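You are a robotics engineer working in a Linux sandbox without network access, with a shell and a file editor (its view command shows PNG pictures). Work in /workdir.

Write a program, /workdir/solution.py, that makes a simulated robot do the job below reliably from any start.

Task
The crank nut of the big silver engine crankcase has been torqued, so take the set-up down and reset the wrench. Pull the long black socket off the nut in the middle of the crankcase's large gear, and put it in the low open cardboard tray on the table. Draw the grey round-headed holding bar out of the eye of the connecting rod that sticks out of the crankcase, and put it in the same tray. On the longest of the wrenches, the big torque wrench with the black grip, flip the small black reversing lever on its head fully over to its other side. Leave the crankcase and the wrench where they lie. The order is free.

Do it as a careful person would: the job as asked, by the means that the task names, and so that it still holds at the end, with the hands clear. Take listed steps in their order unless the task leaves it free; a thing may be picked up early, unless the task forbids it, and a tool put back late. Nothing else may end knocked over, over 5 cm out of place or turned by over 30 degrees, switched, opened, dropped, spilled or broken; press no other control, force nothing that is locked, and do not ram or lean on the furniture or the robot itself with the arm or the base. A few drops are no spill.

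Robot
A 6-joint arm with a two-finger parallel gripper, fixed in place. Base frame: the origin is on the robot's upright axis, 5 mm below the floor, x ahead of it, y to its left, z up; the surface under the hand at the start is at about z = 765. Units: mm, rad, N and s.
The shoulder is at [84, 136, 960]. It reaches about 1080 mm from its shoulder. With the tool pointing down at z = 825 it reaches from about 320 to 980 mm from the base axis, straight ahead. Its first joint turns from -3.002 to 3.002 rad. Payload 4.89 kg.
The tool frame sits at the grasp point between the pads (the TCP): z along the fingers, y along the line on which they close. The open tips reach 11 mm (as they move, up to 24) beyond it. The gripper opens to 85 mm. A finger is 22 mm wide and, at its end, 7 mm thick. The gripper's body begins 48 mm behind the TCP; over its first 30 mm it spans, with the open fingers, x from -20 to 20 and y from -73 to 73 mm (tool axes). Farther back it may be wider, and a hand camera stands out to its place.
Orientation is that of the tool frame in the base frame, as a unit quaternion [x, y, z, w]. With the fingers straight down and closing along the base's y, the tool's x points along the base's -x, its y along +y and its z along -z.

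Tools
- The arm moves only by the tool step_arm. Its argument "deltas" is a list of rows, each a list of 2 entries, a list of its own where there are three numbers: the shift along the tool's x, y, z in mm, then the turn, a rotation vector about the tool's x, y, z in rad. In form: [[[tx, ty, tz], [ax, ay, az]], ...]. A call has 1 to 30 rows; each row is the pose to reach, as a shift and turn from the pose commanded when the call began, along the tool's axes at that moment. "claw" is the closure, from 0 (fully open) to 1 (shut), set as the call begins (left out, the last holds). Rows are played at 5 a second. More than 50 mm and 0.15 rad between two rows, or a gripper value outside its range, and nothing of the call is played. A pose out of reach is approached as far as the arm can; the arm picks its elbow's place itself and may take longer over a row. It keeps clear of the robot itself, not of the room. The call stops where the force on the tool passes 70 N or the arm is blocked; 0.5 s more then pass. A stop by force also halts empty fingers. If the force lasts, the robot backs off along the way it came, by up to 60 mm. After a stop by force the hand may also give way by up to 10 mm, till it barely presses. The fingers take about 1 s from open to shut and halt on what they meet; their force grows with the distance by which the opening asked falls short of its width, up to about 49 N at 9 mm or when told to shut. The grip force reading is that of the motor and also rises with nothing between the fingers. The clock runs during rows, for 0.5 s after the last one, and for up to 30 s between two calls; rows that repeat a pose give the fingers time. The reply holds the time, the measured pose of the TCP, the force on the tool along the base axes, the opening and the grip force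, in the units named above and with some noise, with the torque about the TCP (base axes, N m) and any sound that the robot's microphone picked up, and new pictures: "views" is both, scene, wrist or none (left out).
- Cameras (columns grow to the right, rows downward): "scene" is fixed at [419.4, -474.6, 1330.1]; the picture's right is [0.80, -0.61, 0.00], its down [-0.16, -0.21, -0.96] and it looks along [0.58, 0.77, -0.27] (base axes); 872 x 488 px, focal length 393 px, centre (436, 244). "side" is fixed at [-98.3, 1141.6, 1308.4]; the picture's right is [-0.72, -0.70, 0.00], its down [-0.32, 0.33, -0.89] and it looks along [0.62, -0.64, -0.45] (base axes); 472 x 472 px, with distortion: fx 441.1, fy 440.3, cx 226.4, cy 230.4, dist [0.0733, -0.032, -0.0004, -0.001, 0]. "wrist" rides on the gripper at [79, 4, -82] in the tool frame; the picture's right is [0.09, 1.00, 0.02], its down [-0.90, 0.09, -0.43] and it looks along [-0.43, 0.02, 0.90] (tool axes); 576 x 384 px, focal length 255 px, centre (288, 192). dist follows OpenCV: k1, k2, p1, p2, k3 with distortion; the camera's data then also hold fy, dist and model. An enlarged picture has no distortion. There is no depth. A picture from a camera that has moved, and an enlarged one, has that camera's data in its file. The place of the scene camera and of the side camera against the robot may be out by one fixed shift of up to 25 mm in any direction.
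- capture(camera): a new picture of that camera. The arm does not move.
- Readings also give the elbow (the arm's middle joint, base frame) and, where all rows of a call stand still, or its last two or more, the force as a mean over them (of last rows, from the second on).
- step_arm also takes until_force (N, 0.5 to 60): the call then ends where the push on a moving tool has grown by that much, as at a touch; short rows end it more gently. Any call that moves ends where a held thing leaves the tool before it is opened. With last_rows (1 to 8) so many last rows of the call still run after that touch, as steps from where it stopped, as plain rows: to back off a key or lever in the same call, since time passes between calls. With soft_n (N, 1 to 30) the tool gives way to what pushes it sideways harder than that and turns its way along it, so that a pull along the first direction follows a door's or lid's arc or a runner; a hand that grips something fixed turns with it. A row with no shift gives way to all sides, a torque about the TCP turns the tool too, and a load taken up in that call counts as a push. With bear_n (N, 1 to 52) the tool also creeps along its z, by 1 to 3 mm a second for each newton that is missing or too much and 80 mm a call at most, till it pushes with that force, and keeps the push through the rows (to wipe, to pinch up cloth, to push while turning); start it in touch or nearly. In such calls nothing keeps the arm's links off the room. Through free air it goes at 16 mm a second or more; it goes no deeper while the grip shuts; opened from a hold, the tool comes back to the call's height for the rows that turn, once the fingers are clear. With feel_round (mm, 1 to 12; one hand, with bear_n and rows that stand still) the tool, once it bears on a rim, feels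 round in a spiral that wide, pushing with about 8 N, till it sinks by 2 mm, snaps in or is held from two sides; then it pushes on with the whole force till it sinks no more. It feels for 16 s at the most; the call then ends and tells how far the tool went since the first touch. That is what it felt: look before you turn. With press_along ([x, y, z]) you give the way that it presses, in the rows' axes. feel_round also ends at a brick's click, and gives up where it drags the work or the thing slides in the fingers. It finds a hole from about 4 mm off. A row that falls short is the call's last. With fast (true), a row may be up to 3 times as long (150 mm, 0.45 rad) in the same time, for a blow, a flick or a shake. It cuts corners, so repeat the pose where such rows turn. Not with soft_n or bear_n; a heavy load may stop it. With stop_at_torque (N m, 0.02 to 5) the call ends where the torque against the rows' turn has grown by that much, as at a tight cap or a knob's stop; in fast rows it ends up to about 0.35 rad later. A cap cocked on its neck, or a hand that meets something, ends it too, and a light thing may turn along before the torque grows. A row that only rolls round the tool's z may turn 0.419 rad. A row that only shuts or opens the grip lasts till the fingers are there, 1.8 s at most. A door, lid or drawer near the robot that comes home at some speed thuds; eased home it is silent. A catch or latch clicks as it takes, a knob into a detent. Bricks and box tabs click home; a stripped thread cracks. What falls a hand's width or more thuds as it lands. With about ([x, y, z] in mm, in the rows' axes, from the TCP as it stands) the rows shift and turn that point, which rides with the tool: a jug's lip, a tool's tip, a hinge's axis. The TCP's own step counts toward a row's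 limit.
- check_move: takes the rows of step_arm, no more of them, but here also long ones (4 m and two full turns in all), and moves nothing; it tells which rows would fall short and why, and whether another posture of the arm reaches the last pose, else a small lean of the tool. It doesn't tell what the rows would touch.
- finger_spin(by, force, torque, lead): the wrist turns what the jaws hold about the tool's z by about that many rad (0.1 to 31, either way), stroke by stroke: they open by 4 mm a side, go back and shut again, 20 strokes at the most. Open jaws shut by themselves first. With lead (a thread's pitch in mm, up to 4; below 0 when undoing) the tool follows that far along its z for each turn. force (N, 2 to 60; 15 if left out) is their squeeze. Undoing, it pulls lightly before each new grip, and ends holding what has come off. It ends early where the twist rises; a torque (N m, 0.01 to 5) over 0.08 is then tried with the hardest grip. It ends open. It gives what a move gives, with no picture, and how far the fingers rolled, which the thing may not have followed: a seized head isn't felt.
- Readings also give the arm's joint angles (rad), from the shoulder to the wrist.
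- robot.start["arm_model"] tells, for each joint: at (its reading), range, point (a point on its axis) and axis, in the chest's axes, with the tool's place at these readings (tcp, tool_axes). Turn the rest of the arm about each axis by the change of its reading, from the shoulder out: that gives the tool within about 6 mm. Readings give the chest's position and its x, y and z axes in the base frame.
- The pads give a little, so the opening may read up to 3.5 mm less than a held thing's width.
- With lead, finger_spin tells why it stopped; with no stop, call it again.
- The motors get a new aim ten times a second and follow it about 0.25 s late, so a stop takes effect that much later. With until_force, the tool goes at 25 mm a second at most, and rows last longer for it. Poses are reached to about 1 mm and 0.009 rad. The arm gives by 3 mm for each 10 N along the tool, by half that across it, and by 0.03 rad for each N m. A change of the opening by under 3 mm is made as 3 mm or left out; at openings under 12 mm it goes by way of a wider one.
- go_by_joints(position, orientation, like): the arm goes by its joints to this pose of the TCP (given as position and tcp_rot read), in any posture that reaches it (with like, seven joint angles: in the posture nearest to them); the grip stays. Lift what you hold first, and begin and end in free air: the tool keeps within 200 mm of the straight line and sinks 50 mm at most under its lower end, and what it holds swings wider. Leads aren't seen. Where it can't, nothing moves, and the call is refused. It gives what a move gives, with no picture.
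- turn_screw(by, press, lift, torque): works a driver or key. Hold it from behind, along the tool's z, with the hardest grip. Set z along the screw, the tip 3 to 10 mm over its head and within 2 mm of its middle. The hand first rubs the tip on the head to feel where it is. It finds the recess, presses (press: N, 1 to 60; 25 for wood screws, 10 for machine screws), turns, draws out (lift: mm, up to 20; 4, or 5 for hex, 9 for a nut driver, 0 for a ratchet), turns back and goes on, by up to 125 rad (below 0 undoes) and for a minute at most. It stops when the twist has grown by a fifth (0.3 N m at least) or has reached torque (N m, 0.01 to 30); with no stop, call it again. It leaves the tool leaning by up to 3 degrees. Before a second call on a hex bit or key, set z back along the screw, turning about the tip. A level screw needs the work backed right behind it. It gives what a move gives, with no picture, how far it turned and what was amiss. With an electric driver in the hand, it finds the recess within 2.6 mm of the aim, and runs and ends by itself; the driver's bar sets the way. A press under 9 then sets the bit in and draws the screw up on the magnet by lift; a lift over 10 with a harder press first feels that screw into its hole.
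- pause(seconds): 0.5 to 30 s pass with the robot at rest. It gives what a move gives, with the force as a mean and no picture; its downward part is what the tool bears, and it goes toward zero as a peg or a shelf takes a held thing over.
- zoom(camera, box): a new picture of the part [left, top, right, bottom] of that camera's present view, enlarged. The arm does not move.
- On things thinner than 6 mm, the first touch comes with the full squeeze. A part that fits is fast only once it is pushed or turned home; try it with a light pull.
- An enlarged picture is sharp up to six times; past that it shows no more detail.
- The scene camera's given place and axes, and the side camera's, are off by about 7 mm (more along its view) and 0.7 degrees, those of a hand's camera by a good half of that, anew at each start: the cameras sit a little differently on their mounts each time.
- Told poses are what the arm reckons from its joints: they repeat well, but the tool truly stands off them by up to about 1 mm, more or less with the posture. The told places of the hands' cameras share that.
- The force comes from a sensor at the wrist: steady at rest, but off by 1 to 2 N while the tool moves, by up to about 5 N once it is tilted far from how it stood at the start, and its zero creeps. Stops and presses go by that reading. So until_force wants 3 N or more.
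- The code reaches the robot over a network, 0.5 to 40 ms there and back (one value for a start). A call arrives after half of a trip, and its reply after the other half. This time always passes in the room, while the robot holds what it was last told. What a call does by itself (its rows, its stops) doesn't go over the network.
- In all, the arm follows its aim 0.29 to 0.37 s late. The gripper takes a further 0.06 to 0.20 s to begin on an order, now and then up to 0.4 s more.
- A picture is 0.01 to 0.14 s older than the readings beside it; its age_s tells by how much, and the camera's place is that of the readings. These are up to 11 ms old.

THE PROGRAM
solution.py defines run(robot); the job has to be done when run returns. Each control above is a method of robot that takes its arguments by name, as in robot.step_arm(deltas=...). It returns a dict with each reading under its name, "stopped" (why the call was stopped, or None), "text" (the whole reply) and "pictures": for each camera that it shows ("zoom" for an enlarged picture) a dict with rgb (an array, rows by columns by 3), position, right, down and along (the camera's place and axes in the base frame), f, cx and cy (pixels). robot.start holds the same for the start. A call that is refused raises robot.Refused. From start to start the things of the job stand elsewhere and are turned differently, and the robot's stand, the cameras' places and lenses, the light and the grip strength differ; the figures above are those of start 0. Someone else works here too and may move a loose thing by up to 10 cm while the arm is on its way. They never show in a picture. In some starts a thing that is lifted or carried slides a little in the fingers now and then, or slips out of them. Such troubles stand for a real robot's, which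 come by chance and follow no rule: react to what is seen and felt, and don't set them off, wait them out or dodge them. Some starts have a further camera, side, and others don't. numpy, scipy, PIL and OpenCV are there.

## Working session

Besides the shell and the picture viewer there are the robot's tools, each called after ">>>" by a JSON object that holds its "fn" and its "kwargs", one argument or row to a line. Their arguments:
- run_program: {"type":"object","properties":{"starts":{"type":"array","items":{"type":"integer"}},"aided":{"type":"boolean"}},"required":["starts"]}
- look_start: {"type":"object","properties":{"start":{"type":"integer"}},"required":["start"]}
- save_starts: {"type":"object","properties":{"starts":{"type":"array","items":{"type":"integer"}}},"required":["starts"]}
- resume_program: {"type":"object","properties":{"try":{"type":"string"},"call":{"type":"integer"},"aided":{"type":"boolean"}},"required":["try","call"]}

Start 0 reads:
clock: 0.0
position: [558.8, 46.2, 1150.8]
tcp_rot: [0.0, 1.0, 0.0, 0.001]
wrist_force: [0.0, 0.0, 0.0]
wrist_torque: [0.0, 0.0, 0.0]
gripper_width: 85.3
grasp_force: 0.1
joint angles: [-0.178, -0.023, 0.0, 1.573, 1.553, 1.571, -0.178]
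elbow: [52.0, 8.9, 1385.0]
chest position: [-0.1, 0.1, 959.9]
chest axes: [[1.0, 0.0, 0.0], [0.0, 1.0, 0.0], [0.0, 0.0, 1.0]]
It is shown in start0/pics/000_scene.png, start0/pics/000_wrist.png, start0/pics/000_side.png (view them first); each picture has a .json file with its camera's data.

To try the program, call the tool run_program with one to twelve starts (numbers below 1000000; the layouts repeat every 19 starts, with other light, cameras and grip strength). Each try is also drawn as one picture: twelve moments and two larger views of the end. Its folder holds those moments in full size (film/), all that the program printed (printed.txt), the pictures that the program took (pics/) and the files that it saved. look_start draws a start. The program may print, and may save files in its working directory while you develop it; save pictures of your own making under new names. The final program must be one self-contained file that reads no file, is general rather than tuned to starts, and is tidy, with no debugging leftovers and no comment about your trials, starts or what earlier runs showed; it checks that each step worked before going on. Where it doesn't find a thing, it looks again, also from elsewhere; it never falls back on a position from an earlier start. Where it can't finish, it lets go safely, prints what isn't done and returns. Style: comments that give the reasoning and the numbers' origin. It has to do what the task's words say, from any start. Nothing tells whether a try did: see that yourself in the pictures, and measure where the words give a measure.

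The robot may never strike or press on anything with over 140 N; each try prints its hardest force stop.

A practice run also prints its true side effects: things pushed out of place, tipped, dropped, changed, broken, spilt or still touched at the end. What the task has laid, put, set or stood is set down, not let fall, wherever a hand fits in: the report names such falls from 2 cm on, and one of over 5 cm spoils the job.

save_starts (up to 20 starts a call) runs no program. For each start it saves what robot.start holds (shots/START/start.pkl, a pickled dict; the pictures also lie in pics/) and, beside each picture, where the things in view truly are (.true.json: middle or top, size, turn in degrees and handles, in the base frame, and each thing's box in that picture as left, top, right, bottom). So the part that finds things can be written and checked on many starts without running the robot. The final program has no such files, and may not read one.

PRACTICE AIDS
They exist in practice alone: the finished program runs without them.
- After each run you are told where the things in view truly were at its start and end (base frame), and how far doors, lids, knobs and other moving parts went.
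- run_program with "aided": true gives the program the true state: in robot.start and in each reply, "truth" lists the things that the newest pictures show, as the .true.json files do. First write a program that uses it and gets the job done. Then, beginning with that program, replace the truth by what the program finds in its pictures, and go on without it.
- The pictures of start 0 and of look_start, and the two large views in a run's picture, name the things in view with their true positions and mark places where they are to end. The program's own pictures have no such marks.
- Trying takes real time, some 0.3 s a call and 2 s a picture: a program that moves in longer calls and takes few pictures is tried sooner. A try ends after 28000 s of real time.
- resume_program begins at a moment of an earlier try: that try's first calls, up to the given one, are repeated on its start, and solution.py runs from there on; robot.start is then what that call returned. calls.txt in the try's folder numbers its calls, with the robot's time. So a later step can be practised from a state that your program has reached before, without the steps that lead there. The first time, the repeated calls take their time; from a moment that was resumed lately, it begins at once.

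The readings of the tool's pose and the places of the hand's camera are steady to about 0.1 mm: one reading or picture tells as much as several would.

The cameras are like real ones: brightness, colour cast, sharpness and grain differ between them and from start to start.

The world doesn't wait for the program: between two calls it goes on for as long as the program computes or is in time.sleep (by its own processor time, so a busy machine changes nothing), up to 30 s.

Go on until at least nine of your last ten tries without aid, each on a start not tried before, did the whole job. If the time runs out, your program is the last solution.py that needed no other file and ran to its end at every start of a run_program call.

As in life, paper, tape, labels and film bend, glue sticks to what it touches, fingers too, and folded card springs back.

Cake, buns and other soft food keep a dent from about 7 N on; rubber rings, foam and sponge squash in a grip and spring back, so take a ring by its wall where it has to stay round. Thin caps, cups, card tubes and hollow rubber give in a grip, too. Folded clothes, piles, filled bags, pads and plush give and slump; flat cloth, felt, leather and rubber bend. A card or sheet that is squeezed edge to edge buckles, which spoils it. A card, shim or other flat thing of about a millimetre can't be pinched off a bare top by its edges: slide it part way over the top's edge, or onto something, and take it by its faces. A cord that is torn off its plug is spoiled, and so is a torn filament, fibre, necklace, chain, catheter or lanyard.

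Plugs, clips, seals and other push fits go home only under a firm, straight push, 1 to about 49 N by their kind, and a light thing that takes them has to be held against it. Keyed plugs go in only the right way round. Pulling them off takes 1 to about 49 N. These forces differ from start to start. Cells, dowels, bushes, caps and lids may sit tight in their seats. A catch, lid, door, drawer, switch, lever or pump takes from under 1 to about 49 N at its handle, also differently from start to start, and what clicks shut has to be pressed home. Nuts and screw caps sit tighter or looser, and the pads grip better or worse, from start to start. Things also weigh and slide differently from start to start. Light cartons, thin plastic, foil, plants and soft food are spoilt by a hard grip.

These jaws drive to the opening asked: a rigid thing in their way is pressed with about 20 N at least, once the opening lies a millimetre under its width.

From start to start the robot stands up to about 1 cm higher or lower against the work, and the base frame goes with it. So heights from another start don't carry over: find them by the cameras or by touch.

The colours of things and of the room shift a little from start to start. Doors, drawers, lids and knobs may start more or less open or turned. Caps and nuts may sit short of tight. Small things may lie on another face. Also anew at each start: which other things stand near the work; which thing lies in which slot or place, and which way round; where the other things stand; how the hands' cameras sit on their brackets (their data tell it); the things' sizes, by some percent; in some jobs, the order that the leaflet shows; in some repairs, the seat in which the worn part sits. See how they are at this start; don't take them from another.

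```bash
cd /workdir && ls -laR . | head -50 && cat start0/pics/*.json; nproc; free -g; python3 -V
```

```text
.:
total 16
drwxr-xr-x  4 agent agent 4096 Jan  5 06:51 .
drwxr-xr-x 22 root  root  4096 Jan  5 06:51 ..
drwxr-xr-x  2 agent agent 4096 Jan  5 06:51 pics
drwxr-xr-x  3 agent agent 4096 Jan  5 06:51 start0

./pics:
total 8
drwxr-xr-x 2 agent agent 4096 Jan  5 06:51 .
drwxr-xr-x 4 agent agent 4096 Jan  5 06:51 ..

./start0:
total 12
drwxr-xr-x 3 agent agent 4096 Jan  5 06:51 .
drwxr-xr-x 4 agent agent 4096 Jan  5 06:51 ..
drwxr-xr-x 2 agent agent 4096 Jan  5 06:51 pics

./start0/pics:
total 1360
drwxr-xr-x 2 agent agent   4096 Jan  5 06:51 .
drwxr-xr-x 3 agent agent   4096 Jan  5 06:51 ..
-rw-r--r-- 1 agent agent    195 Jan  1  1970 000_scene.json
-rw-r--r-- 1 agent agent 689546 Jan  1  1970 000_scene.png
-rw-r--r-- 1 agent agent    275 Jan  1  1970 000_side.json
-rw-r--r-- 1 agent agent 323673 Jan  1  1970 000_side.png
-rw-r--r-- 1 agent agent    195 Jan  1  1970 000_wrist.json
-rw-r--r-- 1 agent agent 348903 Jan  1  1970 000_wrist.png
{"position": [419.4, -474.6, 1330.1], "right": [0.7952, -0.6064, 0.0], "down": [-0.1613, -0.2116, -0.964], "along": [0.5845, 0.7665, -0.266], "f": 392.8, "cx": 436.0, "cy": 244.0, "age_s": 0.117}{"position": [-98.3, 1141.6, 1308.4], "right": [-0.7185, -0.6956, 0.0], "down": [-0.316, 0.3264, -0.8909], "along": [0.6197, -0.6401, -0.4543], "f": 441.1, "cx": 226.4, "cy": 230.4, "fy": 440.3, "dist": [0.0733, -0.032, -0.0004, -0.001, 0], "model": "radial", "age_s": 0.107}{"position": [477.6, 49.8, 1232.7], "right": [-0.0883, 0.9959, -0.0195], "down": [0.8979, 0.0881, 0.4312], "along": [0.4312, 0.0206, -0.902], "f": 255.1, "cx": 288.0, "cy": 192.0, "age_s": 0.031}2
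               total        used        free      shared  buff/cache   available
Mem:               3           0           3           0           0           3
Swap:              0           0           0
Python 3.13.15
```

View /workdir/start0/pics/000_scene.png

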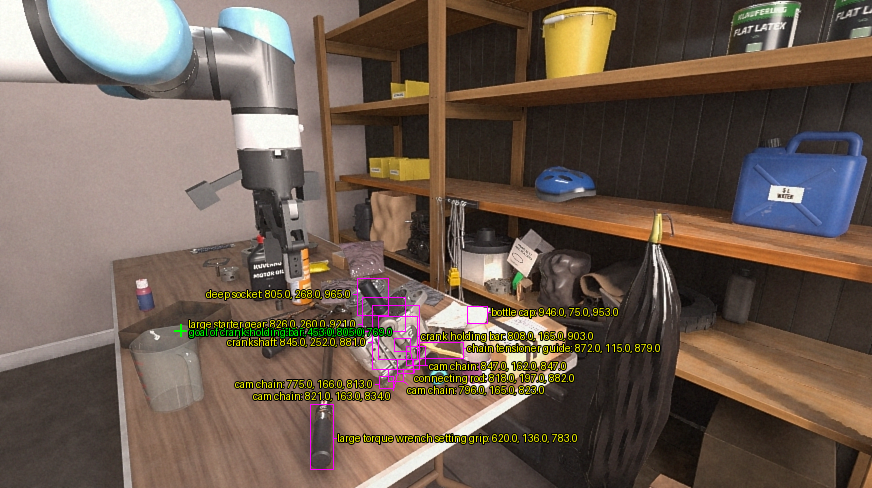

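View /workdir/start0/pics/000_wrist.png

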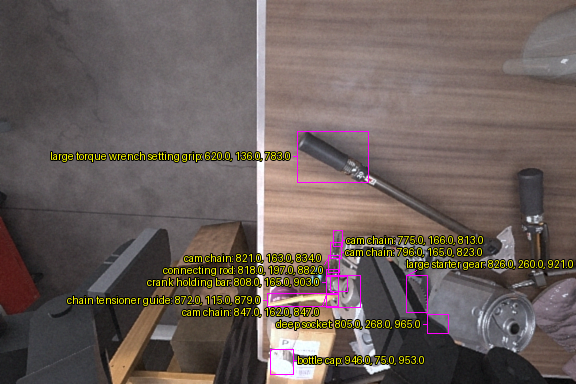

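View /workdir/start0/pics/000_side.png

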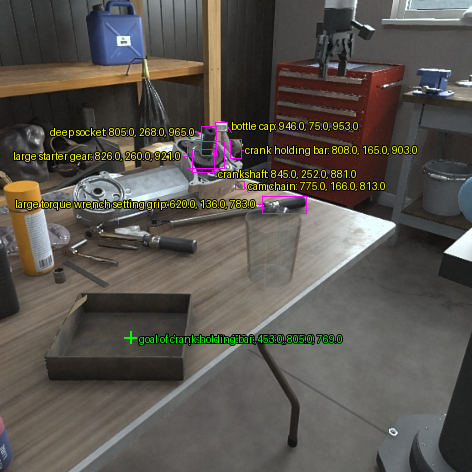

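>>> {"fn": "save_starts", "kwargs": {
  "starts": [0,1,2,3,4,5,6,7,8,9,10,11,12,13,14,15,16,17,18]
}}

```text
shots/0: start.pkl, pics/000_scene.true.json, pics/000_wrist.true.json, pics/000_side.true.json
shots/1: start.pkl, pics/000_scene.true.json, pics/000_wrist.true.json, pics/000_side.true.json
shots/2: start.pkl, pics/000_scene.true.json, pics/000_wrist.true.json, pics/000_side.true.json
shots/3: start.pkl, pics/000_scene.true.json, pics/000_wrist.true.json, pics/000_side.true.json
shots/4: start.pkl, pics/000_scene.true.json, pics/000_wrist.true.json, pics/000_side.true.json
shots/5: start.pkl, pics/000_scene.true.json, pics/000_wrist.true.json, pics/000_side.true.json
shots/6: start.pkl, pics/000_scene.true.json, pics/000_wrist.true.json, pics/000_side.true.json
shots/7: start.pkl, pics/000_scene.true.json, pics/000_wrist.true.json, pics/000_side.true.json
shots/8: start.pkl, pics/000_scene.true.json, pics/000_wrist.true.json, pics/000_side.true.json
shots/9: start.pkl, pics/000_scene.true.json, pics/000_wrist.true.json, pics/000_side.true.json
shots/10: start.pkl, pics/000_scene.true.json, pics/000_wrist.true.json, pics/000_side.true.json
shots/11: start.pkl, pics/000_scene.true.json, pics/000_wrist.true.json, pics/000_side.true.json
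shots/12: start.pkl, pics/000_scene.true.json, pics/000_wrist.true.json, pics/000_side.true.json
shots/13: start.pkl, pics/000_scene.true.json, pics/000_wrist.true.json, pics/000_side.true.json
shots/14: start.pkl, pics/000_scene.true.json, pics/000_wrist.true.json, pics/000_side.true.json
shots/15: start.pkl, pics/000_scene.true.json, pics/000_wrist.true.json, pics/000_side.true.json
shots/16: start.pkl, pics/000_scene.true.json, pics/000_wrist.true.json, pics/000_side.true.json
shots/17: start.pkl, pics/000_scene.true.json, pics/000_wrist.true.json, pics/000_side.true.json
shots/18: start.pkl, pics/000_scene.true.json, pics/000_wrist.true.json, pics/000_side.true.json
```

```bash
cd /workdir && ls shots/0 shots/0/pics; cat shots/0/pics/000_scene.true.json; echo; cat shots/0/pics/000_wrist.true.json; echo; cat shots/0/pics/000_side.true.json; python3 -c "
import pickle
d=pickle.load(open('shots/0/start.pkl','rb'))
for k,v in d.items():
    if k=='pictures':
        for c,p in v.items(): print(c,{a:(b.shape if a=='rgb' else b) for a,b in p.items()})
    else: print(k,v)
"; pip list 2>/dev/null
```

```text
shots/0:
pics
start.pkl

shots/0/pics:
000_scene.json
000_scene.png
000_scene.true.json
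000_side.json
000_side.png
000_side.true.json
000_wrist.json
000_wrist.png
000_wrist.true.json
{"time_s": 0.0, "things": [{"name": "deep socket", "centre": [805.0, 268.0, 965.0], "size": [36.0, 33.0, 78.0], "yaw": -105.0, "tilt": 152, "foot_top_z": [922.0, 1009.0], "box": [357, 278, 388, 315]}, {"name": "card tray", "top": [453.0, 805.0, 769.0], "size": [169.0, 208.0], "yaw": 134.0}, {"name": "crank holding bar", "centre": [808.0, 165.0, 903.0], "size": [21.0, 40.0, 117.0], "yaw": -109.0, "tilt": 34, "foot_top_z": [843.0, 963.0], "box": [378, 316, 417, 359]}, {"name": "large torque wrench setting grip", "centre": [620.0, 136.0, 783.0], "handles": [[615.0, 126.0, 784.0]], "moves": "turns", "axis": [-0.41, -0.91, 0.02], "pivot": [648.0, 198.0, 782.0], "now": 0.0, "shut_open": [0.0, 270.0], "box": [310, 404, 333, 469]}, {"name": "connecting rod", "centre": [818.0, 197.0, 882.0], "moves": "turns", "axis": [-0.41, 0.17, 0.89], "pivot": [820.0, 254.0, 871.0], "now": -12.3, "shut_open": [0.0, 360.0], "box": [394, 338, 410, 351]}, {"name": "large starter gear", "centre": [826.0, 260.0, 921.0], "moves": "turns", "axis": [-0.41, 0.17, 0.89], "pivot": [824.0, 260.0, 925.0], "now": 0.0, "shut_open": [0.0, 360.0], "box": [362, 297, 405, 331]}, {"name": "cam chain", "centre": [775.0, 166.0, 813.0], "moves": "turns", "axis": [-0.41, 0.17, 0.89], "pivot": [785.0, 165.0, 817.0], "now": -3.1, "shut_open": [-100.0, 100.0], "box": [379, 376, 393, 388]}, {"name": "chain tensioner guide", "centre": [872.0, 115.0, 879.0], "moves": "turns", "axis": [-0.41, 0.17, 0.89], "pivot": [867.0, 177.0, 869.0], "now": -0.0, "shut_open": [0.0, 12.0], "box": [419, 342, 463, 358]}, {"name": "cam chain", "centre": [796.0, 165.0, 823.0], "moves": "turns", "axis": [-0.41, 0.17, 0.89], "pivot": [808.0, 164.0, 828.0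], "now": -5.5, "shut_open": [-100.0, 100.0], "box": [388, 369, 403, 381]}, {"name": "cam chain", "centre": [821.0, 163.0, 834.0], "moves": "turns", "axis": [-0.41, 0.17, 0.89], "pivot": [832.0, 162.0, 840.0], "now": 1.4, "shut_open": [-100.0, 100.0], "box": [397, 359, 413, 373]}, {"name": "bottle cap", "centre": [946.0, 75.0, 953.0], "size": [40.0, 40.0, 20.0], "yaw": -83.0, "tilt": 0, "foot_top_z": [943.0, 963.0], "box": [467, 306, 487, 323]}, {"name": "cam chain", "centre": [847.0, 162.0, 847.0], "moves": "turns", "axis": [-0.41, 0.17, 0.89], "pivot": [861.0, 162.0, 854.0], "now": -1.5, "shut_open": [-100.0, 100.0], "box": [406, 346, 425, 365]}, {"name": "crankshaft", "centre": [845.0, 252.0, 881.0], "moves": "turns", "axis": [-0.41, 0.17, 0.89], "pivot": [824.0, 260.0, 925.0], "now": -0.2, "shut_open": [0.0, 360.0], "box": [372, 305, 419, 369]}]}
{"time_s": 0.0, "things": [{"name": "deep socket", "centre": [805.0, 268.0, 965.0], "size": [36.0, 33.0, 78.0], "yaw": -105.0, "tilt": 152, "foot_top_z": [922.0, 1009.0], "box": [427, 314, 448, 333]}, {"name": "card tray", "top": [453.0, 805.0, 769.0], "size": [169.0, 208.0], "yaw": 134.0}, {"name": "crank holding bar", "centre": [808.0, 165.0, 903.0], "size": [21.0, 40.0, 117.0], "yaw": -109.0, "tilt": 34, "foot_top_z": [843.0, 963.0], "box": [326, 275, 360, 307]}, {"name": "large torque wrench setting grip", "centre": [620.0, 136.0, 783.0], "handles": [[615.0, 126.0, 784.0]], "moves": "turns", "axis": [-0.41, -0.91, 0.02], "pivot": [648.0, 198.0, 782.0], "now": 0.0, "shut_open": [0.0, 270.0], "box": [297, 131, 368, 182]}, {"name": "connecting rod", "centre": [818.0, 197.0, 882.0], "moves": "turns", "axis": [-0.41, 0.17, 0.89], "pivot": [820.0, 254.0, 871.0], "now": -12.3, "shut_open": [0.0, 360.0], "box": [330, 276, 347, 291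]}, {"name": "large starter gear", "centre": [826.0, 260.0, 921.0], "moves": "turns", "axis": [-0.41, 0.17, 0.89], "pivot": [824.0, 260.0, 925.0], "now": 0.0, "shut_open": [0.0, 360.0], "box": [406, 275, 427, 312]}, {"name": "cam chain", "centre": [775.0, 166.0, 813.0], "moves": "turns", "axis": [-0.41, 0.17, 0.89], "pivot": [785.0, 165.0, 817.0], "now": -3.1, "shut_open": [-100.0, 100.0], "box": [333, 230, 342, 246]}, {"name": "chain tensioner guide", "centre": [872.0, 115.0, 879.0], "moves": "turns", "axis": [-0.41, 0.17, 0.89], "pivot": [867.0, 177.0, 869.0], "now": -0.0, "shut_open": [0.0, 12.0], "box": [267, 293, 338, 306]}, {"name": "cam chain", "centre": [796.0, 165.0, 823.0], "moves": "turns", "axis": [-0.41, 0.17, 0.89], "pivot": [808.0, 164.0, 828.0], "now": -5.5, "shut_open": [-100.0, 100.0], "box": [330, 242, 341, 258]}, {"name": "cam chain", "centre": [821.0, 163.0, 834.0], "moves": "turns", "axis": [-0.41, 0.17, 0.89], "pivot": [832.0, 162.0, 840.0], "now": 1.4, "shut_open": [-100.0, 100.0], "box": [328, 255, 339, 272]}, {"name": "bottle cap", "centre": [946.0, 75.0, 953.0], "size": [40.0, 40.0, 20.0], "yaw": -83.0, "tilt": 0, "foot_top_z": [943.0, 963.0], "box": [270, 349, 293, 374]}, {"name": "cam chain", "centre": [847.0, 162.0, 847.0], "moves": "turns", "axis": [-0.41, 0.17, 0.89], "pivot": [861.0, 162.0, 854.0], "now": -1.5, "shut_open": [-100.0, 100.0], "box": [326, 269, 338, 294]}, {"name": "crankshaft", "centre": [845.0, 252.0, 881.0], "moves": "turns", "axis": [-0.41, 0.17, 0.89], "pivot": [824.0, 260.0, 925.0], "now": -0.2, "shut_open": [0.0, 360.0]}]}
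{"time_s": 0.0, "things": [{"name": "deep socket", "centre": [805.0, 268.0, 965.0], "size": [36.0, 33.0, 78.0], "yaw": -105.0, "tilt": 152, "foot_top_z": [922.0, 1009.0], "box": [201, 126, 216, 155]}, {"name": "card tray", "top": [453.0, 805.0, 769.0], "size": [169.0, 208.0], "yaw": 134.0}, {"name": "crank holding bar", "centre": [808.0, 165.0, 903.0], "size": [21.0, 40.0, 117.0], "yaw": -109.0, "tilt": 34, "foot_top_z": [843.0, 963.0], "box": [230, 139, 241, 158]}, {"name": "large torque wrench setting grip", "centre": [620.0, 136.0, 783.0], "handles": [[615.0, 126.0, 784.0]], "moves": "turns", "axis": [-0.41, -0.91, 0.02], "pivot": [648.0, 198.0, 782.0], "now": 0.0, "shut_open": [0.0, 270.0], "box": [262, 196, 306, 213]}, {"name": "connecting rod", "centre": [818.0, 197.0, 882.0], "moves": "turns", "axis": [-0.41, 0.17, 0.89], "pivot": [820.0, 254.0, 871.0], "now": -12.3, "shut_open": [0.0, 360.0]}, {"name": "large starter gear", "centre": [826.0, 260.0, 921.0], "moves": "turns", "axis": [-0.41, 0.17, 0.89], "pivot": [824.0, 260.0, 925.0], "now": 0.0, "shut_open": [0.0, 360.0], "box": [187, 141, 224, 168]}, {"name": "cam chain", "centre": [775.0, 166.0, 813.0], "moves": "turns", "axis": [-0.41, 0.17, 0.89], "pivot": [785.0, 165.0, 817.0], "now": -3.1, "shut_open": [-100.0, 100.0], "box": [235, 181, 244, 189]}, {"name": "chain tensioner guide", "centre": [872.0, 115.0, 879.0], "moves": "turns", "axis": [-0.41, 0.17, 0.89], "pivot": [867.0, 177.0, 869.0], "now": -0.0, "shut_open": [0.0, 12.0]}, {"name": "cam chain", "centre": [796.0, 165.0, 823.0], "moves": "turns", "axis": [-0.41, 0.17, 0.89], "pivot": [808.0, 164.0, 828.0], "now": -5.5, "shut_open": [-100.0, 100.0]}, {"name": "cam chain", "centre": [821.0, 163.0, 834.0], "moves": "turns", "axis": [-0.41, 0.17, 0.89], "pivot":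 [832.0, 162.0, 840.0], "now": 1.4, "shut_open": [-100.0, 100.0]}, {"name": "bottle cap", "centre": [946.0, 75.0, 953.0], "size": [40.0, 40.0, 20.0], "yaw": -83.0, "tilt": 0, "foot_top_z": [943.0, 963.0], "box": [215, 122, 227, 131]}, {"name": "cam chain", "centre": [847.0, 162.0, 847.0], "moves": "turns", "axis": [-0.41, 0.17, 0.89], "pivot": [861.0, 162.0, 854.0], "now": -1.5, "shut_open": [-100.0, 100.0]}, {"name": "crankshaft", "centre": [845.0, 252.0, 881.0], "moves": "turns", "axis": [-0.41, 0.17, 0.89], "pivot": [824.0, 260.0, 925.0], "now": -0.2, "shut_open": [0.0, 360.0], "box": [192, 149, 214, 172]}]}stopped None
text clock: 0.0
position: [558.8, 46.2, 1150.8]
tcp_rot: [0.0, 1.0, 0.0, 0.001]
wrist_force: [0.0, 0.0, 0.0]
wrist_torque: [0.0, 0.0, 0.0]
gripper_width: 85.3
grasp_force: 0.1
joint angles: [-0.178, -0.023, 0.0, 1.573, 1.553, 1.571, -0.178]
elbow: [52.0, 8.9, 1385.0]
chest position: [-0.1, 0.1, 959.9]
chest axes: [[1.0, 0.0, 0.0], [0.0, 1.0, 0.0], [0.0, 0.0, 1.0]]
clock 0.0
position [558.8, 46.2, 1150.8]
tcp_rot [0.0, 1.0, 0.0, 0.001]
wrist_force [0.0, 0.0, 0.0]
wrist_torque [0.0, 0.0, 0.0]
gripper_width 85.3
grasp_force 0.1
joint angles [-0.178, -0.023, 0.0, 1.573, 1.553, 1.571, -0.178]
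elbow [52.0, 8.9, 1385.0]
chest position [-0.1, 0.1, 959.9]
chest axes [[1.0, 0.0, 0.0], [0.0, 1.0, 0.0], [0.0, 0.0, 1.0]]
scene {'position': array([ 419.4, -474.6, 1330.1]), 'right': array([ 0.7952, -0.6064,  0.    ]), 'down': array([-0.1613, -0.2116, -0.964 ]), 'along': array([ 0.5845,  0.7665, -0.266 ]), 'f': 392.8, 'cx': 436.0, 'cy': 244.0, 'age_s': 0.117, 'rgb': (488, 872, 3)}
wrist {'position': array([ 477.6,   49.8, 1232.7]), 'right': array([-0.0883,  0.9959, -0.0195]), 'down': array([0.8979, 0.0881, 0.4312]), 'along': array([ 0.4312,  0.0206, -0.902 ]), 'f': 255.1, 'cx': 288.0, 'cy': 192.0, 'age_s': 0.031, 'rgb': (384, 576, 3)}
side {'position': array([ -98.3, 1141.6, 1308.4]), 'right': array([-0.7185, -0.6956,  0.    ]), 'down': array([-0.316 ,  0.3264, -0.8909]), 'along': array([ 0.6197, -0.6401, -0.4543]), 'f': 441.1, 'cx': 226.4, 'cy': 230.4, 'fy': 440.3, 'dist': array([ 0.0733, -0.032 , -0.0004, -0.001 ,  0.    ]), 'model': 'radial', 'age_s': 0.107, 'rgb': (472, 472, 3)}
arm_model {'at': [-0.17837, -0.02234, 0.0, 1.57324, 1.55264, 1.5708, -0.17785], 'range': [[-2.96706, 2.96706], [-1.65806, 1.95477], [0.0, 0.0], [0.03491, 2.86234], [-1.15192, 4.76475], [-2.96706, 2.96706], [-3.05433, 3.05433]], 'point': [[60.0, 0.0, 0.0], [84.5, 135.8, 0.0], [84.5, 135.8, 0.0], [51.9, 8.6, 424.9], [437.6, -61.0, 432.7], [460.1, 64.0, 432.7], [558.7, 46.2, 332.8]], 'axis': [[0.0, 0.0, 1.0], [0.1774, 0.9841, 0.0], [0.0, 0.0, 0.0], [0.1774, 0.9841, 0.0], [-0.1774, -0.9841, 0.0], [-0.9841, 0.1774, -0.0016], [0.0016, -0.0003, -1.0]], 'slides': [False, False, False, False, False, False, False], 'tcp': [558.9, 46.2, 190.8], 'tool_axes': [[-1.0, 0.0005, -0.0016], [0.0005, 1.0, -0.0003], [0.0016, -0.0003, -1.0]]}
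```

```bash
cd /workdir && cat > summ.py <<'E'
import json,pickle,glob,sys
for s in (map(int,sys.argv[1:]) if len(sys.argv)>1 else range(19)):
    d=pickle.load(open(f'shots/{s}/start.pkl','rb'))
    T={}
    for f in glob.glob(f'shots/{s}/pics/*.true.json'):
        for t in json.load(open(f))['things']: T[t['name']]=t
    print('==',s,d['position'],d['tcp_rot'],d['chest position'],{c:list(map(float,p['position'])) for c,p in d['pictures'].items()}, d['pictures']['wrist']['f'],d['pictures']['wrist']['rgb'].shape)
    for n,t in T.items():
        if n in('cam chain','chain tensioner guide','crankshaft'): continue
        print('   ',n,{k:v for k,v in t.items() if k not in('name','box','moves')})
E
python3 summ.py; python3 -c "
import cv2,scipy,numpy;print(cv2.__version__,scipy.__version__,numpy.__version__)"; python3 -c "import torch"; python3 -c "import sklearn"; which gcc g++ cc; python3 -c "import matplotlib"; python3 -c "import numba"
```

```text
== 0 [558.8, 46.2, 1150.8] [0.0, 1.0, 0.0, 0.001] [-0.1, 0.1, 959.9] {'scene': [419.4, -474.6, 1330.1], 'wrist': [477.6, 49.8, 1232.7], 'side': [-98.3, 1141.6, 1308.4]} 255.1 (384, 576, 3)
    deep socket {'centre': [805.0, 268.0, 965.0], 'size': [36.0, 33.0, 78.0], 'yaw': -105.0, 'tilt': 152, 'foot_top_z': [922.0, 1009.0]}
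    card tray {'top': [453.0, 805.0, 769.0], 'size': [169.0, 208.0], 'yaw': 134.0}
    crank holding bar {'centre': [808.0, 165.0, 903.0], 'size': [21.0, 40.0, 117.0], 'yaw': -109.0, 'tilt': 34, 'foot_top_z': [843.0, 963.0]}
    large torque wrench setting grip {'centre': [620.0, 136.0, 783.0], 'handles': [[615.0, 126.0, 784.0]], 'axis': [-0.41, -0.91, 0.02], 'pivot': [648.0, 198.0, 782.0], 'now': 0.0, 'shut_open': [0.0, 270.0]}
    connecting rod {'centre': [818.0, 197.0, 882.0], 'axis': [-0.41, 0.17, 0.89], 'pivot': [820.0, 254.0, 871.0], 'now': -12.3, 'shut_open': [0.0, 360.0]}
    large starter gear {'centre': [826.0, 260.0, 921.0], 'axis': [-0.41, 0.17, 0.89], 'pivot': [824.0, 260.0, 925.0], 'now': 0.0, 'shut_open': [0.0, 360.0]}
    bottle cap {'centre': [946.0, 75.0, 953.0], 'size': [40.0, 40.0, 20.0], 'yaw': -83.0, 'tilt': 0, 'foot_top_z': [943.0, 963.0]}
== 1 [144.2, 417.9, 1171.6] [0.0, 1.0, 0.0, 0.0] [0.3, 0.2, 959.9] {'scene': [219.8, 622.9, 1323.0], 'wrist': [59.5, 421.6, 1250.5], 'side': [-88.6, 812.0, 1301.8]} 227.2 (384, 576, 3)
    deep socket {'centre': [811.0, 202.0, 969.0], 'size': [36.0, 33.0, 78.0], 'yaw': -109.0, 'tilt': 152, 'foot_top_z': [925.0, 1012.0]}
    card tray {'top': [453.0, 397.0, 772.0], 'size': [167.0, 206.0], 'yaw': -69.0}
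    crank holding bar {'centre': [808.0, 98.0, 907.0], 'size': [21.0, 40.0, 117.0], 'yaw': -112.0, 'tilt': 34, 'foot_top_z': [847.0, 966.0]}
    large torque wrench reversing lever {'centre': [784.0, 403.0, 795.0], 'axis': [0.0, 0.02, 1.0], 'pivot': [790.0, 407.0, 792.0], 'now': -0.0, 'shut_open': [0.0, 50.0]}
== 2 [119.3, -547.8, 1132.2] [0.0, 1.0, 0.0, 0.0] [-0.0, 0.1, 960.0] {'scene': [223.0, -514.5, 1467.8], 'wrist': [40.6, -552.8, 1211.2], 'side': [930.4, 99.6, 1273.9]} 281.9 (384, 576, 3)
    deep socket {'centre': [245.0, -770.0, 964.0], 'size': [36.0, 33.0, 78.0], 'yaw': 160.0, 'tilt': 152, 'foot_top_z': [921.0, 1007.0]}
    card tray {'top': [664.0, -489.0, 767.0], 'size': [171.0, 211.0], 'yaw': -100.0}
    crank holding bar {'centre': [141.0, -765.0, 902.0], 'size': [21.0, 40.0, 117.0], 'yaw': 156.0, 'tilt': 34, 'foot_top_z': [842.0, 962.0]}
    large torque wrench reversing lever {'centre': [447.0, -748.0, 790.0], 'axis': [0.02, 0.0, 1.0], 'pivot': [451.0, -754.0, 787.0], 'now': -0.0, 'shut_open': [0.0, 50.0]}
    large starter gear {'centre': [234.0, -791.0, 920.0], 'axis': [0.21, 0.4, 0.89], 'pivot': [235.0, -789.0, 924.0], 'now': 0.0, 'shut_open': [0.0, 360.0]}
    connecting rod {'centre': [173.0, -778.0, 880.0], 'axis': [0.21, 0.4, 0.89], 'pivot': [229.0, -784.0, 869.0], 'now': -12.3, 'shut_open': [0.0, 360.0]}
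    large torque wrench setting grip {'centre': [128.0, -575.0, 782.0], 'handles': [[118.0, -569.0, 782.0]], 'axis': [-0.87, 0.49, 0.02], 'pivot': [188.0, -608.0, 781.0], 'now': 0.0, 'shut_open': [0.0, 270.0]}
    small idler gear {'centre': [256.0, -851.0, 940.0], 'axis': [0.21, 0.4, 0.89], 'pivot': [257.0, -848.0, 945.0], 'now': -0.0, 'shut_open': [0.0, 360.0]}
    bottle cap {'centre': [34.0, -923.0, 952.0], 'size': [40.0, 40.0, 20.0], 'yaw': 172.0, 'tilt': 0, 'foot_top_z': [942.0, 961.0]}
    hand guard bracket {'centre': [335.0, -361.0, 812.0], 'size': [44.0, 55.0, 97.0], 'yaw': 179.0, 'tilt': 0, 'foot_top_z': [763.0, 861.0]}
== 3 [461.5, 199.6, 1198.1] [0.0, 1.0, 0.0, 0.001] [0.0, 0.1, 960.0] {'scene': [387.0, -622.2, 1477.0], 'wrist': [377.2, 199.0, 1275.0], 'side': [1104.5, -190.6, 1308.9]} 274.7 (384, 576, 3)
    deep socket {'centre': [812.0, 211.0, 956.0], 'size': [36.0, 33.0, 78.0], 'yaw': -107.0, 'tilt': 152, 'foot_top_z': [913.0, 999.0]}
    card tray {'top': [438.0, 514.0, 760.0], 'size': [178.0, 220.0], 'yaw': -37.0}
    crank holding bar {'centre': [812.0, 108.0, 894.0], 'size': [21.0, 40.0, 117.0], 'yaw': -111.0, 'tilt': 34, 'foot_top_z': [834.0, 954.0]}
== 4 [421.4, 322.1, 1132.8] [0.0, 1.0, 0.0, 0.0] [0.0, 0.0, 960.2] {'scene': [398.6, -616.9, 1339.6], 'wrist': [343.7, 327.2, 1213.1], 'side': [1371.0, 625.7, 1316.7]} 230.7 (384, 576, 3)
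    deep socket {'centre': [779.0, 291.0, 965.0], 'size': [36.0, 33.0, 78.0], 'yaw': -105.0, 'tilt': 152, 'foot_top_z': [921.0, 1008.0]}
    card tray {'top': [456.0, 751.0, 768.0], 'size': [172.0, 212.0], 'yaw': -28.0}
    crank holding bar {'centre': [784.0, 187.0, 903.0], 'size': [21.0, 40.0, 117.0], 'yaw': -108.0, 'tilt': 34, 'foot_top_z': [843.0, 962.0]}
    large torque wrench reversing lever {'centre': [739.0, 490.0, 791.0], 'axis': [0.0, 0.02, 1.0], 'pivot': [744.0, 494.0, 788.0], 'now': -0.0, 'shut_open': [0.0, 50.0]}
    large torque wrench setting grip {'centre': [596.0, 157.0, 783.0], 'handles': [[591.0, 146.0, 783.0]], 'axis': [-0.4, -0.92, 0.02], 'pivot': [623.0, 219.0, 782.0], 'now': 0.0, 'shut_open': [0.0, 270.0]}
    large starter gear {'centre': [801.0, 282.0, 920.0], 'axis': [-0.41, 0.17, 0.89], 'pivot': [799.0, 283.0, 924.0], 'now': 0.0, 'shut_open': [0.0, 360.0]}
== 5 [526.4, -230.3, 1109.3] [0.0, 1.0, 0.0, 0.0] [-0.1, 0.1, 959.9] {'scene': [245.2, -645.7, 1309.9], 'wrist': [447.7, -230.6, 1191.1], 'side': [1486.4, 335.1, 1190.8]} 266.6 (384, 576, 3)
    deep socket {'centre': [693.0, -521.0, 957.0], 'size': [36.0, 33.0, 78.0], 'yaw': -157.0, 'tilt': 152, 'foot_top_z': [914.0, 1001.0]}
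    card tray {'top': [851.0, 112.0, 761.0], 'size': [170.0, 209.0], 'yaw': 149.0}
    crank holding bar {'centre': [614.0, -588.0, 895.0], 'size': [21.0, 40.0, 117.0], 'yaw': -161.0, 'tilt': 34, 'foot_top_z': [836.0, 955.0]}
    large torque wrench reversing lever {'centre': [826.0, -368.0, 783.0], 'axis': [0.02, 0.01, 1.0], 'pivot': [833.0, -369.0, 781.0], 'now': -0.0, 'shut_open': [0.0, 50.0]}
    funnel {'centre': [610.0, -138.0, 819.0], 'size': [135.0, 115.0, 125.0], 'yaw': 91.0, 'tilt': 0, 'foot_top_z': [757.0, 882.0]}
    large torque wrench setting grip {'centre': [475.0, -458.0, 776.0], 'handles': [[464.0, -461.0, 776.0]], 'axis': [-0.97, -0.24, 0.02], 'pivot': [541.0, -441.0, 774.0], 'now': 0.0, 'shut_open': [0.0, 270.0]}
    large starter gear {'centre': [700.0, -544.0, 913.0], 'axis': [-0.12, 0.43, 0.89], 'pivot': [699.0, -542.0, 917.0], 'now': 0.0, 'shut_open': [0.0, 360.0]}
    large torque wrench {'centre': [711.0, -400.0, 771.0], 'size': [349.0, 47.0, 23.0], 'yaw': -166.0, 'tilt': 1, 'foot_top_z': [757.0, 786.0]}
    connecting rod {'centre': [646.0, -576.0, 874.0], 'axis': [-0.12, 0.43, 0.89], 'pivot': [691.0, -542.0, 863.0], 'now': -12.3, 'shut_open': [0.0, 360.0]}
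    small torque wrench setting grip {'centre': [819.0, -254.0, 774.0], 'handles': [[808.0, -250.0, 774.0]], 'axis': [-0.92, 0.39, 0.0], 'pivot': [882.0, -281.0, 774.0], 'now': 0.0, 'shut_open': [0.0, 270.0]}
    small idler gear {'centre': [756.0, -573.0, 934.0], 'axis': [-0.12, 0.43, 0.89], 'pivot': [755.0, -571.0, 939.0], 'now': -0.0, 'shut_open': [0.0, 360.0]}
== 6 [444.3, 165.7, 1218.3] [0.0, 1.0, 0.0, 0.0] [-0.0, -0.0, 959.9] {'scene': [63.7, -469.8, 1333.5], 'wrist': [363.7, 163.1, 1302.8], 'side': [-165.7, 841.8, 1118.9]} 246.5 (384, 576, 3)
    deep socket {'centre': [828.0, 134.0, 960.0], 'size': [36.0, 33.0, 78.0], 'yaw': -114.0, 'tilt': 152, 'foot_top_z': [917.0, 1004.0]}
    card tray {'top': [523.0, 612.0, 764.0], 'size': [180.0, 221.0], 'yaw': 152.0}
    crank holding bar {'centre': [816.0, 31.0, 898.0], 'size': [21.0, 40.0, 117.0], 'yaw': -118.0, 'tilt': 34, 'foot_top_z': [839.0, 958.0]}
    large torque wrench reversing lever {'centre': [820.0, 337.0, 786.0], 'axis': [0.01, 0.02, 1.0], 'pivot': [826.0, 341.0, 784.0], 'now': -0.0, 'shut_open': [0.0, 50.0]}
== 7 [538.3, -157.2, 1199.8] [0.0, 1.0, 0.0, 0.001] [-0.2, 0.1, 960.1] {'scene': [423.8, -632.2, 1320.6], 'wrist': [457.5, -163.7, 1282.0], 'side': [-167.5, 754.9, 1203.8]} 282.1 (384, 576, 3)
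    deep socket {'centre': [817.0, 234.0, 962.0], 'size': [36.0, 33.0, 78.0], 'yaw': -106.0, 'tilt': 152, 'foot_top_z': [918.0, 1005.0]}
    card tray {'top': [496.0, 566.0, 765.0], 'size': [172.0, 212.0], 'yaw': -91.0}
    crank holding bar {'centre': [819.0, 130.0, 900.0], 'size': [21.0, 40.0, 117.0], 'yaw': -110.0, 'tilt': 34, 'foot_top_z': [840.0, 959.0]}
    large torque wrench reversing lever {'centre': [781.0, 434.0, 788.0], 'axis': [0.0, 0.02, 1.0], 'pivot': [786.0, 438.0, 785.0], 'now': -0.0, 'shut_open': [0.0, 50.0]}
== 8 [339.6, 446.0, 1144.8] [0.0, 1.0, 0.0, 0.0] [0.0, 0.2, 959.9] {'scene': [228.5, 649.8, 1453.7], 'wrist': [255.0, 451.1, 1226.1], 'side': [793.3, 1102.2, 1157.1]} 230.8 (384, 576, 3)
    deep socket {'centre': [435.0, 720.0, 952.0], 'size': [36.0, 33.0, 78.0], 'yaw': -63.0, 'tilt': 152, 'foot_top_z': [909.0, 996.0]}
    card tray {'top': [37.0, 630.0, 756.0], 'size': [171.0, 211.0], 'yaw': -24.0}
    crank holding bar {'centre': [508.0, 646.0, 890.0], 'size': [21.0, 40.0, 117.0], 'yaw': -66.0, 'tilt': 34, 'foot_top_z': [830.0, 950.0]}
    large torque wrench reversing lever {'centre': [272.0, 840.0, 778.0], 'axis': [-0.01, 0.01, 1.0], 'pivot': [272.0, 847.0, 776.0], 'now': -0.0, 'shut_open': [0.0, 50.0]}
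    lid {'centre': [267.0, 392.0, 967.0], 'size': [40.0, 40.0, 22.0], 'yaw': 79.0, 'tilt': 0, 'foot_top_z': [956.0, 978.0]}
    motor oil bottle {'centre': [267.0, 392.0, 863.0], 'size': [117.0, 58.0, 223.0], 'yaw': 79.0, 'tilt': 0, 'foot_top_z': [752.0, 975.0]}
    large torque wrench setting grip {'centre': [389.0, 497.0, 770.0], 'handles': [[393.0, 486.0, 771.0]], 'axis': [0.32, -0.95, 0.02], 'pivot': [368.0, 562.0, 769.0], 'now': 0.0, 'shut_open': [0.0, 270.0]}
    large starter gear {'centre': [457.0, 728.0, 908.0], 'axis': [-0.42, -0.15, 0.89], 'pivot': [455.0, 728.0, 912.0], 'now': 0.0, 'shut_open': [0.0, 360.0]}
    connecting rod {'centre': [494.0, 677.0, 868.0], 'axis': [-0.42, -0.15, 0.89], 'pivot': [456.0, 720.0, 858.0], 'now': -12.3, 'shut_open': [0.0, 360.0]}
    small idler gear {'centre': [482.0, 787.0, 928.0], 'axis': [-0.42, -0.15, 0.89], 'pivot': [479.0, 786.0, 934.0], 'now': -0.0, 'shut_open': [0.0, 360.0]}
== 9 [433.5, 192.4, 1184.9] [0.0, 1.0, 0.0, 0.0] [-0.1, -0.2, 959.9] {'scene': [78.1, -483.6, 1323.5], 'wrist': [354.1, 197.7, 1265.4], 'side': [-172.9, 1028.4, 1185.5]} 236.7 (384, 576, 3)
    deep socket {'centre': [784.0, 162.0, 956.0], 'size': [36.0, 33.0, 78.0], 'yaw': -111.0, 'tilt': 152, 'foot_top_z': [913.0, 1000.0]}
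    card tray {'top': [503.0, 761.0, 760.0], 'size': [169.0, 209.0], 'yaw': 133.0}
    crank holding bar {'centre': [777.0, 59.0, 894.0], 'size': [21.0, 40.0, 117.0], 'yaw': -115.0, 'tilt': 34, 'foot_top_z': [835.0, 954.0]}
== 10 [271.9, -494.5, 1154.1] [0.0, 1.0, 0.0, 0.0] [-0.1, -0.1, 960.0] {'scene': [405.7, -629.0, 1461.4], 'wrist': [194.1, -498.6, 1232.9], 'side': [866.6, -1081.6, 1227.4]} 229.1 (384, 576, 3)
    deep socket {'centre': [748.0, -444.0, 953.0], 'size': [36.0, 33.0, 78.0], 'yaw': -153.0, 'tilt': 152, 'foot_top_z': [910.0, 996.0]}
    card tray {'top': [745.0, 108.0, 756.0], 'size': [175.0, 216.0], 'yaw': -134.0}
    crank holding bar {'centre': [674.0, -517.0, 891.0], 'size': [21.0, 40.0, 117.0], 'yaw': -157.0, 'tilt': 34, 'foot_top_z': [831.0, 951.0]}
    large torque wrench reversing lever {'centre': [870.0, -282.0, 779.0], 'axis': [0.02, 0.01, 1.0], 'pivot': [877.0, -283.0, 776.0], 'now': -0.0, 'shut_open': [0.0, 50.0]}
== 11 [441.9, 273.1, 1177.6] [-0.001, 1.0, 0.0, 0.002] [0.2, -0.0, 959.9] {'scene': [400.4, -621.8, 1316.7], 'wrist': [355.9, 275.1, 1257.9], 'side': [42.3, 1495.6, 1209.4]} 280.3 (384, 576, 3)
    deep socket {'centre': [849.0, 193.0, 961.0], 'size': [36.0, 33.0, 78.0], 'yaw': -112.0, 'tilt': 152, 'foot_top_z': [917.0, 1004.0]}
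    card tray {'top': [633.0, 715.0, 764.0], 'size': [174.0, 214.0], 'yaw': 1.0}
    crank holding bar {'centre': [840.0, 90.0, 899.0], 'size': [21.0, 40.0, 117.0], 'yaw': -115.0, 'tilt': 34, 'foot_top_z': [839.0, 958.0]}
    large torque wrench reversing lever {'centre': [833.0, 395.0, 787.0], 'axis': [0.01, 0.02, 1.0], 'pivot': [838.0, 399.0, 784.0], 'now': -0.0, 'shut_open': [0.0, 50.0]}
    measuring jug {'centre': [495.0, 438.0, 833.0], 'size': [173.0, 120.0, 145.0], 'yaw': 60.0, 'tilt': 0, 'foot_top_z': [760.0, 905.0], 'handles': [[535.0, 508.0, 840.0]]}
== 12 [450.8, 142.5, 1136.3] [0.001, 1.0, 0.0, 0.001] [0.0, 0.0, 960.1] {'scene': [385.8, -470.1, 1484.6], 'wrist': [369.5, 147.6, 1215.6], 'side': [750.1, 1325.1, 1226.3]} 232.8 (384, 576, 3)
    deep socket {'centre': [612.0, 604.0, 954.0], 'size': [36.0, 33.0, 78.0], 'yaw': -67.0, 'tilt': 152, 'foot_top_z': [911.0, 997.0]}
    card tray {'top': [49.0, 680.0, 758.0], 'size': [178.0, 219.0], 'yaw': -96.0}
    crank holding bar {'centre': [679.0, 525.0, 892.0], 'size': [21.0, 40.0, 117.0], 'yaw': -70.0, 'tilt': 34, 'foot_top_z': [832.0, 952.0]}
    large torque wrench reversing lever {'centre': [457.0, 735.0, 780.0], 'axis': [-0.01, 0.02, 1.0], 'pivot': [459.0, 742.0, 777.0], 'now': -0.0, 'shut_open': [0.0, 50.0]}
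    large torque wrench setting grip {'centre': [550.0, 385.0, 772.0], 'handles': [[553.0, 374.0, 772.0]], 'axis': [0.25, -0.97, 0.02], 'pivot': [533.0, 451.0, 771.0], 'now': 0.0, 'shut_open': [0.0, 270.0]}
== 13 [300.9, 473.1, 1190.0] [0.0, 1.0, 0.0, 0.0] [-0.1, -0.0, 960.0] {'scene': [69.7, -477.9, 1481.6], 'wrist': [219.5, 477.2, 1272.5], 'side': [-874.3, 747.1, 1187.7]} 252.1 (384, 576, 3)
    deep socket {'centre': [586.0, 650.0, 963.0], 'size': [36.0, 33.0, 78.0], 'yaw': -69.0, 'tilt': 152, 'foot_top_z': [920.0, 1006.0]}
    card tray {'top': [116.0, 578.0, 767.0], 'size': [177.0, 218.0], 'yaw': 38.0}
    crank holding bar {'centre': [650.0, 568.0, 901.0], 'size': [21.0, 40.0, 117.0], 'yaw': -73.0, 'tilt': 34, 'foot_top_z': [841.0, 961.0]}
    large torque wrench reversing lever {'centre': [437.0, 788.0, 789.0], 'axis': [-0.01, 0.02, 1.0], 'pivot': [439.0, 795.0, 786.0], 'now': -0.0, 'shut_open': [0.0, 50.0]}
    lid {'centre': [398.0, 413.0, 978.0], 'size': [40.0, 40.0, 22.0], 'yaw': 157.0, 'tilt': 0, 'foot_top_z': [967.0, 989.0]}
    motor oil bottle {'centre': [398.0, 413.0, 874.0], 'size': [117.0, 58.0, 223.0], 'yaw': 157.0, 'tilt': 0, 'foot_top_z': [762.0, 985.0]}
    large starter gear {'centre': [609.0, 655.0, 919.0], 'axis': [-0.43, -0.11, 0.89], 'pivot': [606.0, 655.0, 923.0], 'now': 0.0, 'shut_open': [0.0, 360.0]}
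== 14 [486.6, 317.8, 1125.8] [0.0, 1.0, 0.001, 0.001] [-0.0, 0.1, 960.0] {'scene': [226.1, -472.7, 1476.4], 'wrist': [408.6, 320.6, 1203.9], 'side': [622.3, 1303.3, 1377.0]} 259.4 (384, 576, 3)
    deep socket {'centre': [842.0, 96.0, 961.0], 'size': [36.0, 33.0, 78.0], 'yaw': -114.0, 'tilt': 152, 'foot_top_z': [917.0, 1004.0]}
    card tray {'top': [521.0, 724.0, 764.0], 'size': [177.0, 217.0], 'yaw': -65.0}
    crank holding bar {'centre': [830.0, -6.0, 899.0], 'size': [21.0, 40.0, 117.0], 'yaw': -117.0, 'tilt': 34, 'foot_top_z': [839.0, 958.0]}
    hand guard bracket {'centre': [548.0, 446.0, 811.0], 'size': [43.0, 54.0, 101.0], 'yaw': 25.0, 'tilt': 0, 'foot_top_z': [760.0, 862.0]}
    small torque wrench setting grip {'centre': [749.0, 377.0, 777.0], 'handles': [[739.0, 373.0, 777.0]], 'axis': [-0.94, -0.35, 0.0], 'pivot': [814.0, 401.0, 777.0], 'now': 0.0, 'shut_open': [0.0, 270.0]}
== 15 [510.7, -1.3, 1175.9] [-0.001, 1.0, 0.0, 0.0] [-0.2, 0.1, 960.1] {'scene': [54.0, -618.4, 1330.1], 'wrist': [424.1, -0.7, 1259.6], 'side': [-160.8, 765.5, 1338.6]} 265.9 (384, 576, 3)
    deep socket {'centre': [861.0, 68.0, 966.0], 'size': [36.0, 33.0, 78.0], 'yaw': -106.0, 'tilt': 152, 'foot_top_z': [923.0, 1009.0]}
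    card tray {'top': [556.0, 658.0, 769.0], 'size': [171.0, 211.0], 'yaw': -120.0}
    crank holding bar {'centre': [862.0, -36.0, 904.0], 'size': [21.0, 40.0, 117.0], 'yaw': -110.0, 'tilt': 34, 'foot_top_z': [844.0, 964.0]}
    large torque wrench setting grip {'centre': [673.0, -61.0, 784.0], 'handles': [[668.0, -72.0, 784.0]], 'axis': [-0.43, -0.9, 0.02], 'pivot': [703.0, 1.0, 783.0], 'now': 0.0, 'shut_open': [0.0, 270.0]}
== 16 [506.2, 131.0, 1113.1] [0.0, 1.0, 0.0, -0.001] [-0.1, 0.1, 960.0] {'scene': [69.8, 493.7, 1466.9], 'wrist': [424.0, 131.6, 1189.9], 'side': [396.4, 1378.6, 1197.5]} 281.3 (384, 576, 3)
    deep socket {'centre': [770.0, 274.0, 959.0], 'size': [36.0, 33.0, 78.0], 'yaw': -106.0, 'tilt': 152, 'foot_top_z': [916.0, 1003.0]}
    card tray {'top': [396.0, 764.0, 763.0], 'size': [175.0, 215.0], 'yaw': -172.0}
    crank holding bar {'centre': [772.0, 170.0, 897.0], 'size': [21.0, 40.0, 117.0], 'yaw': -109.0, 'tilt': 34, 'foot_top_z': [837.0, 957.0]}
    large torque wrench reversing lever {'centre': [733.0, 473.0, 785.0], 'axis': [0.0, 0.02, 1.0], 'pivot': [738.0, 478.0, 783.0], 'now': -0.0, 'shut_open': [0.0, 50.0]}
    large torque wrench setting grip {'centre': [584.0, 143.0, 777.0], 'handles': [[579.0, 132.0, 778.0]], 'axis': [-0.42, -0.91, 0.02], 'pivot': [612.0, 205.0, 776.0], 'now': 0.0, 'shut_open': [0.0, 270.0]}
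    connecting rod {'centre': [783.0, 202.0, 875.0], 'axis': [-0.41, 0.18, 0.89], 'pivot': [785.0, 259.0, 865.0], 'now': -12.3, 'shut_open': [0.0, 360.0]}
    large starter gear {'centre': [791.0, 265.0, 915.0], 'axis': [-0.41, 0.18, 0.89], 'pivot': [789.0, 265.0, 919.0], 'now': 0.0, 'shut_open': [0.0, 360.0]}
    small idler gear {'centre': [849.0, 290.0, 935.0], 'axis': [-0.41, 0.18, 0.89], 'pivot': [847.0, 291.0, 941.0], 'now': -0.0, 'shut_open': [0.0, 360.0]}
    measuring jug {'centre': [403.0, 427.0, 831.0], 'size': [173.0, 120.0, 145.0], 'yaw': 143.0, 'tilt': 0, 'foot_top_z': [759.0, 904.0], 'handles': [[338.0, 475.0, 838.0]]}
== 17 [322.4, 370.8, 1177.7] [0.0, 1.0, 0.0, 0.0] [0.1, 0.2, 960.1] {'scene': [400.5, -619.2, 1475.6], 'wrist': [238.6, 369.2, 1260.1], 'side': [-64.8, 964.9, 1140.3]} 263.0 (384, 576, 3)
    deep socket {'centre': [809.0, 109.0, 954.0], 'size': [36.0, 33.0, 78.0], 'yaw': -113.0, 'tilt': 152, 'foot_top_z': [911.0, 998.0]}
    card tray {'top': [475.0, 551.0, 758.0], 'size': [180.0, 221.0], 'yaw': -62.0}
    crank holding bar {'centre': [799.0, 6.0, 892.0], 'size': [21.0, 40.0, 117.0], 'yaw': -116.0, 'tilt': 34, 'foot_top_z': [832.0, 952.0]}
    hand guard bracket {'centre': [396.0, 316.0, 804.0], 'size': [44.0, 55.0, 100.0], 'yaw': -46.0, 'tilt': 0, 'foot_top_z': [754.0, 854.0]}
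== 18 [181.6, 460.6, 1167.0] [-0.001, 1.0, 0.0, 0.0] [0.1, 0.0, 960.0] {'scene': [389.5, 491.9, 1455.3], 'wrist': [102.6, 466.1, 1249.3], 'side': [-396.4, 742.3, 1152.8]} 283.1 (384, 576, 3)
    deep socket {'centre': [758.0, 240.0, 952.0], 'size': [36.0, 33.0, 78.0], 'yaw': -105.0, 'tilt': 152, 'foot_top_z': [909.0, 995.0]}
    card tray {'top': [368.0, 790.0, 755.0], 'size': [168.0, 206.0], 'yaw': -173.0}
    crank holding bar {'centre': [762.0, 137.0, 890.0], 'size': [21.0, 40.0, 117.0], 'yaw': -108.0, 'tilt': 34, 'foot_top_z': [830.0, 950.0]}
4.12.0 1.16.1 2.3.5Traceback (most recent call last):
  File "<string>", line 1, in <module>
    import torch
ModuleNotFoundError: No module named 'torch'
Traceback (most recent call last):
  File "<string>", line 1, in <module>
    import sklearn
ModuleNotFoundError: No module named 'sklearn'
which: no gcc in (/usr/local/sbin:/usr/local/bin:/usr/sbin:/usr/bin:/sbin:/bin)
which: no g++ in (/usr/local/sbin:/usr/local/bin:/usr/sbin:/usr/bin:/sbin:/bin)
which: no cc in (/usr/local/sbin:/usr/local/bin:/usr/sbin:/usr/bin:/sbin:/bin)
Traceback (most recent call last):
  File "<string>", line 1, in <module>
    import matplotlib
ModuleNotFoundError: No module named 'matplotlib'
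Traceback (most recent call last):
  File "<string>", line 1, in <module>
    import numba
ModuleNotFoundError: No module named 'numba'
```

```bash
cd /workdir && mkdir -p v && cat > mont.py <<'E'
import sys,cv2,numpy as np
def mont(files,cols,scale=1.0,labels=None):
    ims=[cv2.imread(f) if isinstance(f,str) else f for f in files]
    ims=[cv2.resize(i,None,fx=scale,fy=scale,interpolation=cv2.INTER_AREA if scale<1 else cv2.INTER_CUBIC) for i in ims]
    h=max(i.shape[0] for i in ims); w=max(i.shape[1] for i in ims)
    rows=(len(ims)+cols-1)//cols
    out=np.zeros((rows*h,cols*w,3),np.uint8)
    for k,i in enumerate(ims):
        if i.ndim==2: i=cv2.cvtColor(i,cv2.COLOR_GRAY2BGR)
        r,c=divmod(k,cols)
        out[r*h:r*h+i.shape[0],c*w:c*w+i.shape[1]]=i
        lab=labels[k] if labels else (files[k].replace('/pics','').replace('.png','')[-28:] if isinstance(files[k],str) else str(k))
        cv2.putText(out,lab,(c*w+3,r*h+14),0,0.45,(0,255,255),1)
    return out
if __name__=='__main__':
    cv2.imwrite(sys.argv[1],mont(sys.argv[4:],int(sys.argv[2]),float(sys.argv[3])))
E
python3 mont.py v/a.jpg 3 0.75 shots/{1,2,3,4,5,6,7,8,9}/pics/000_scene.png; python3 mont.py v/b.jpg 3 0.75 shots/{10,11,12,13,14,15,16,17,18}/pics/000_scene.png;  python3 mont.py v/c.jpg 4 0.8 shots/{0,1,2,3,4,5,6,7,8,9,10,11,12,13,14,15}/pics/000_wrist.png
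```

```text
(no output)
```

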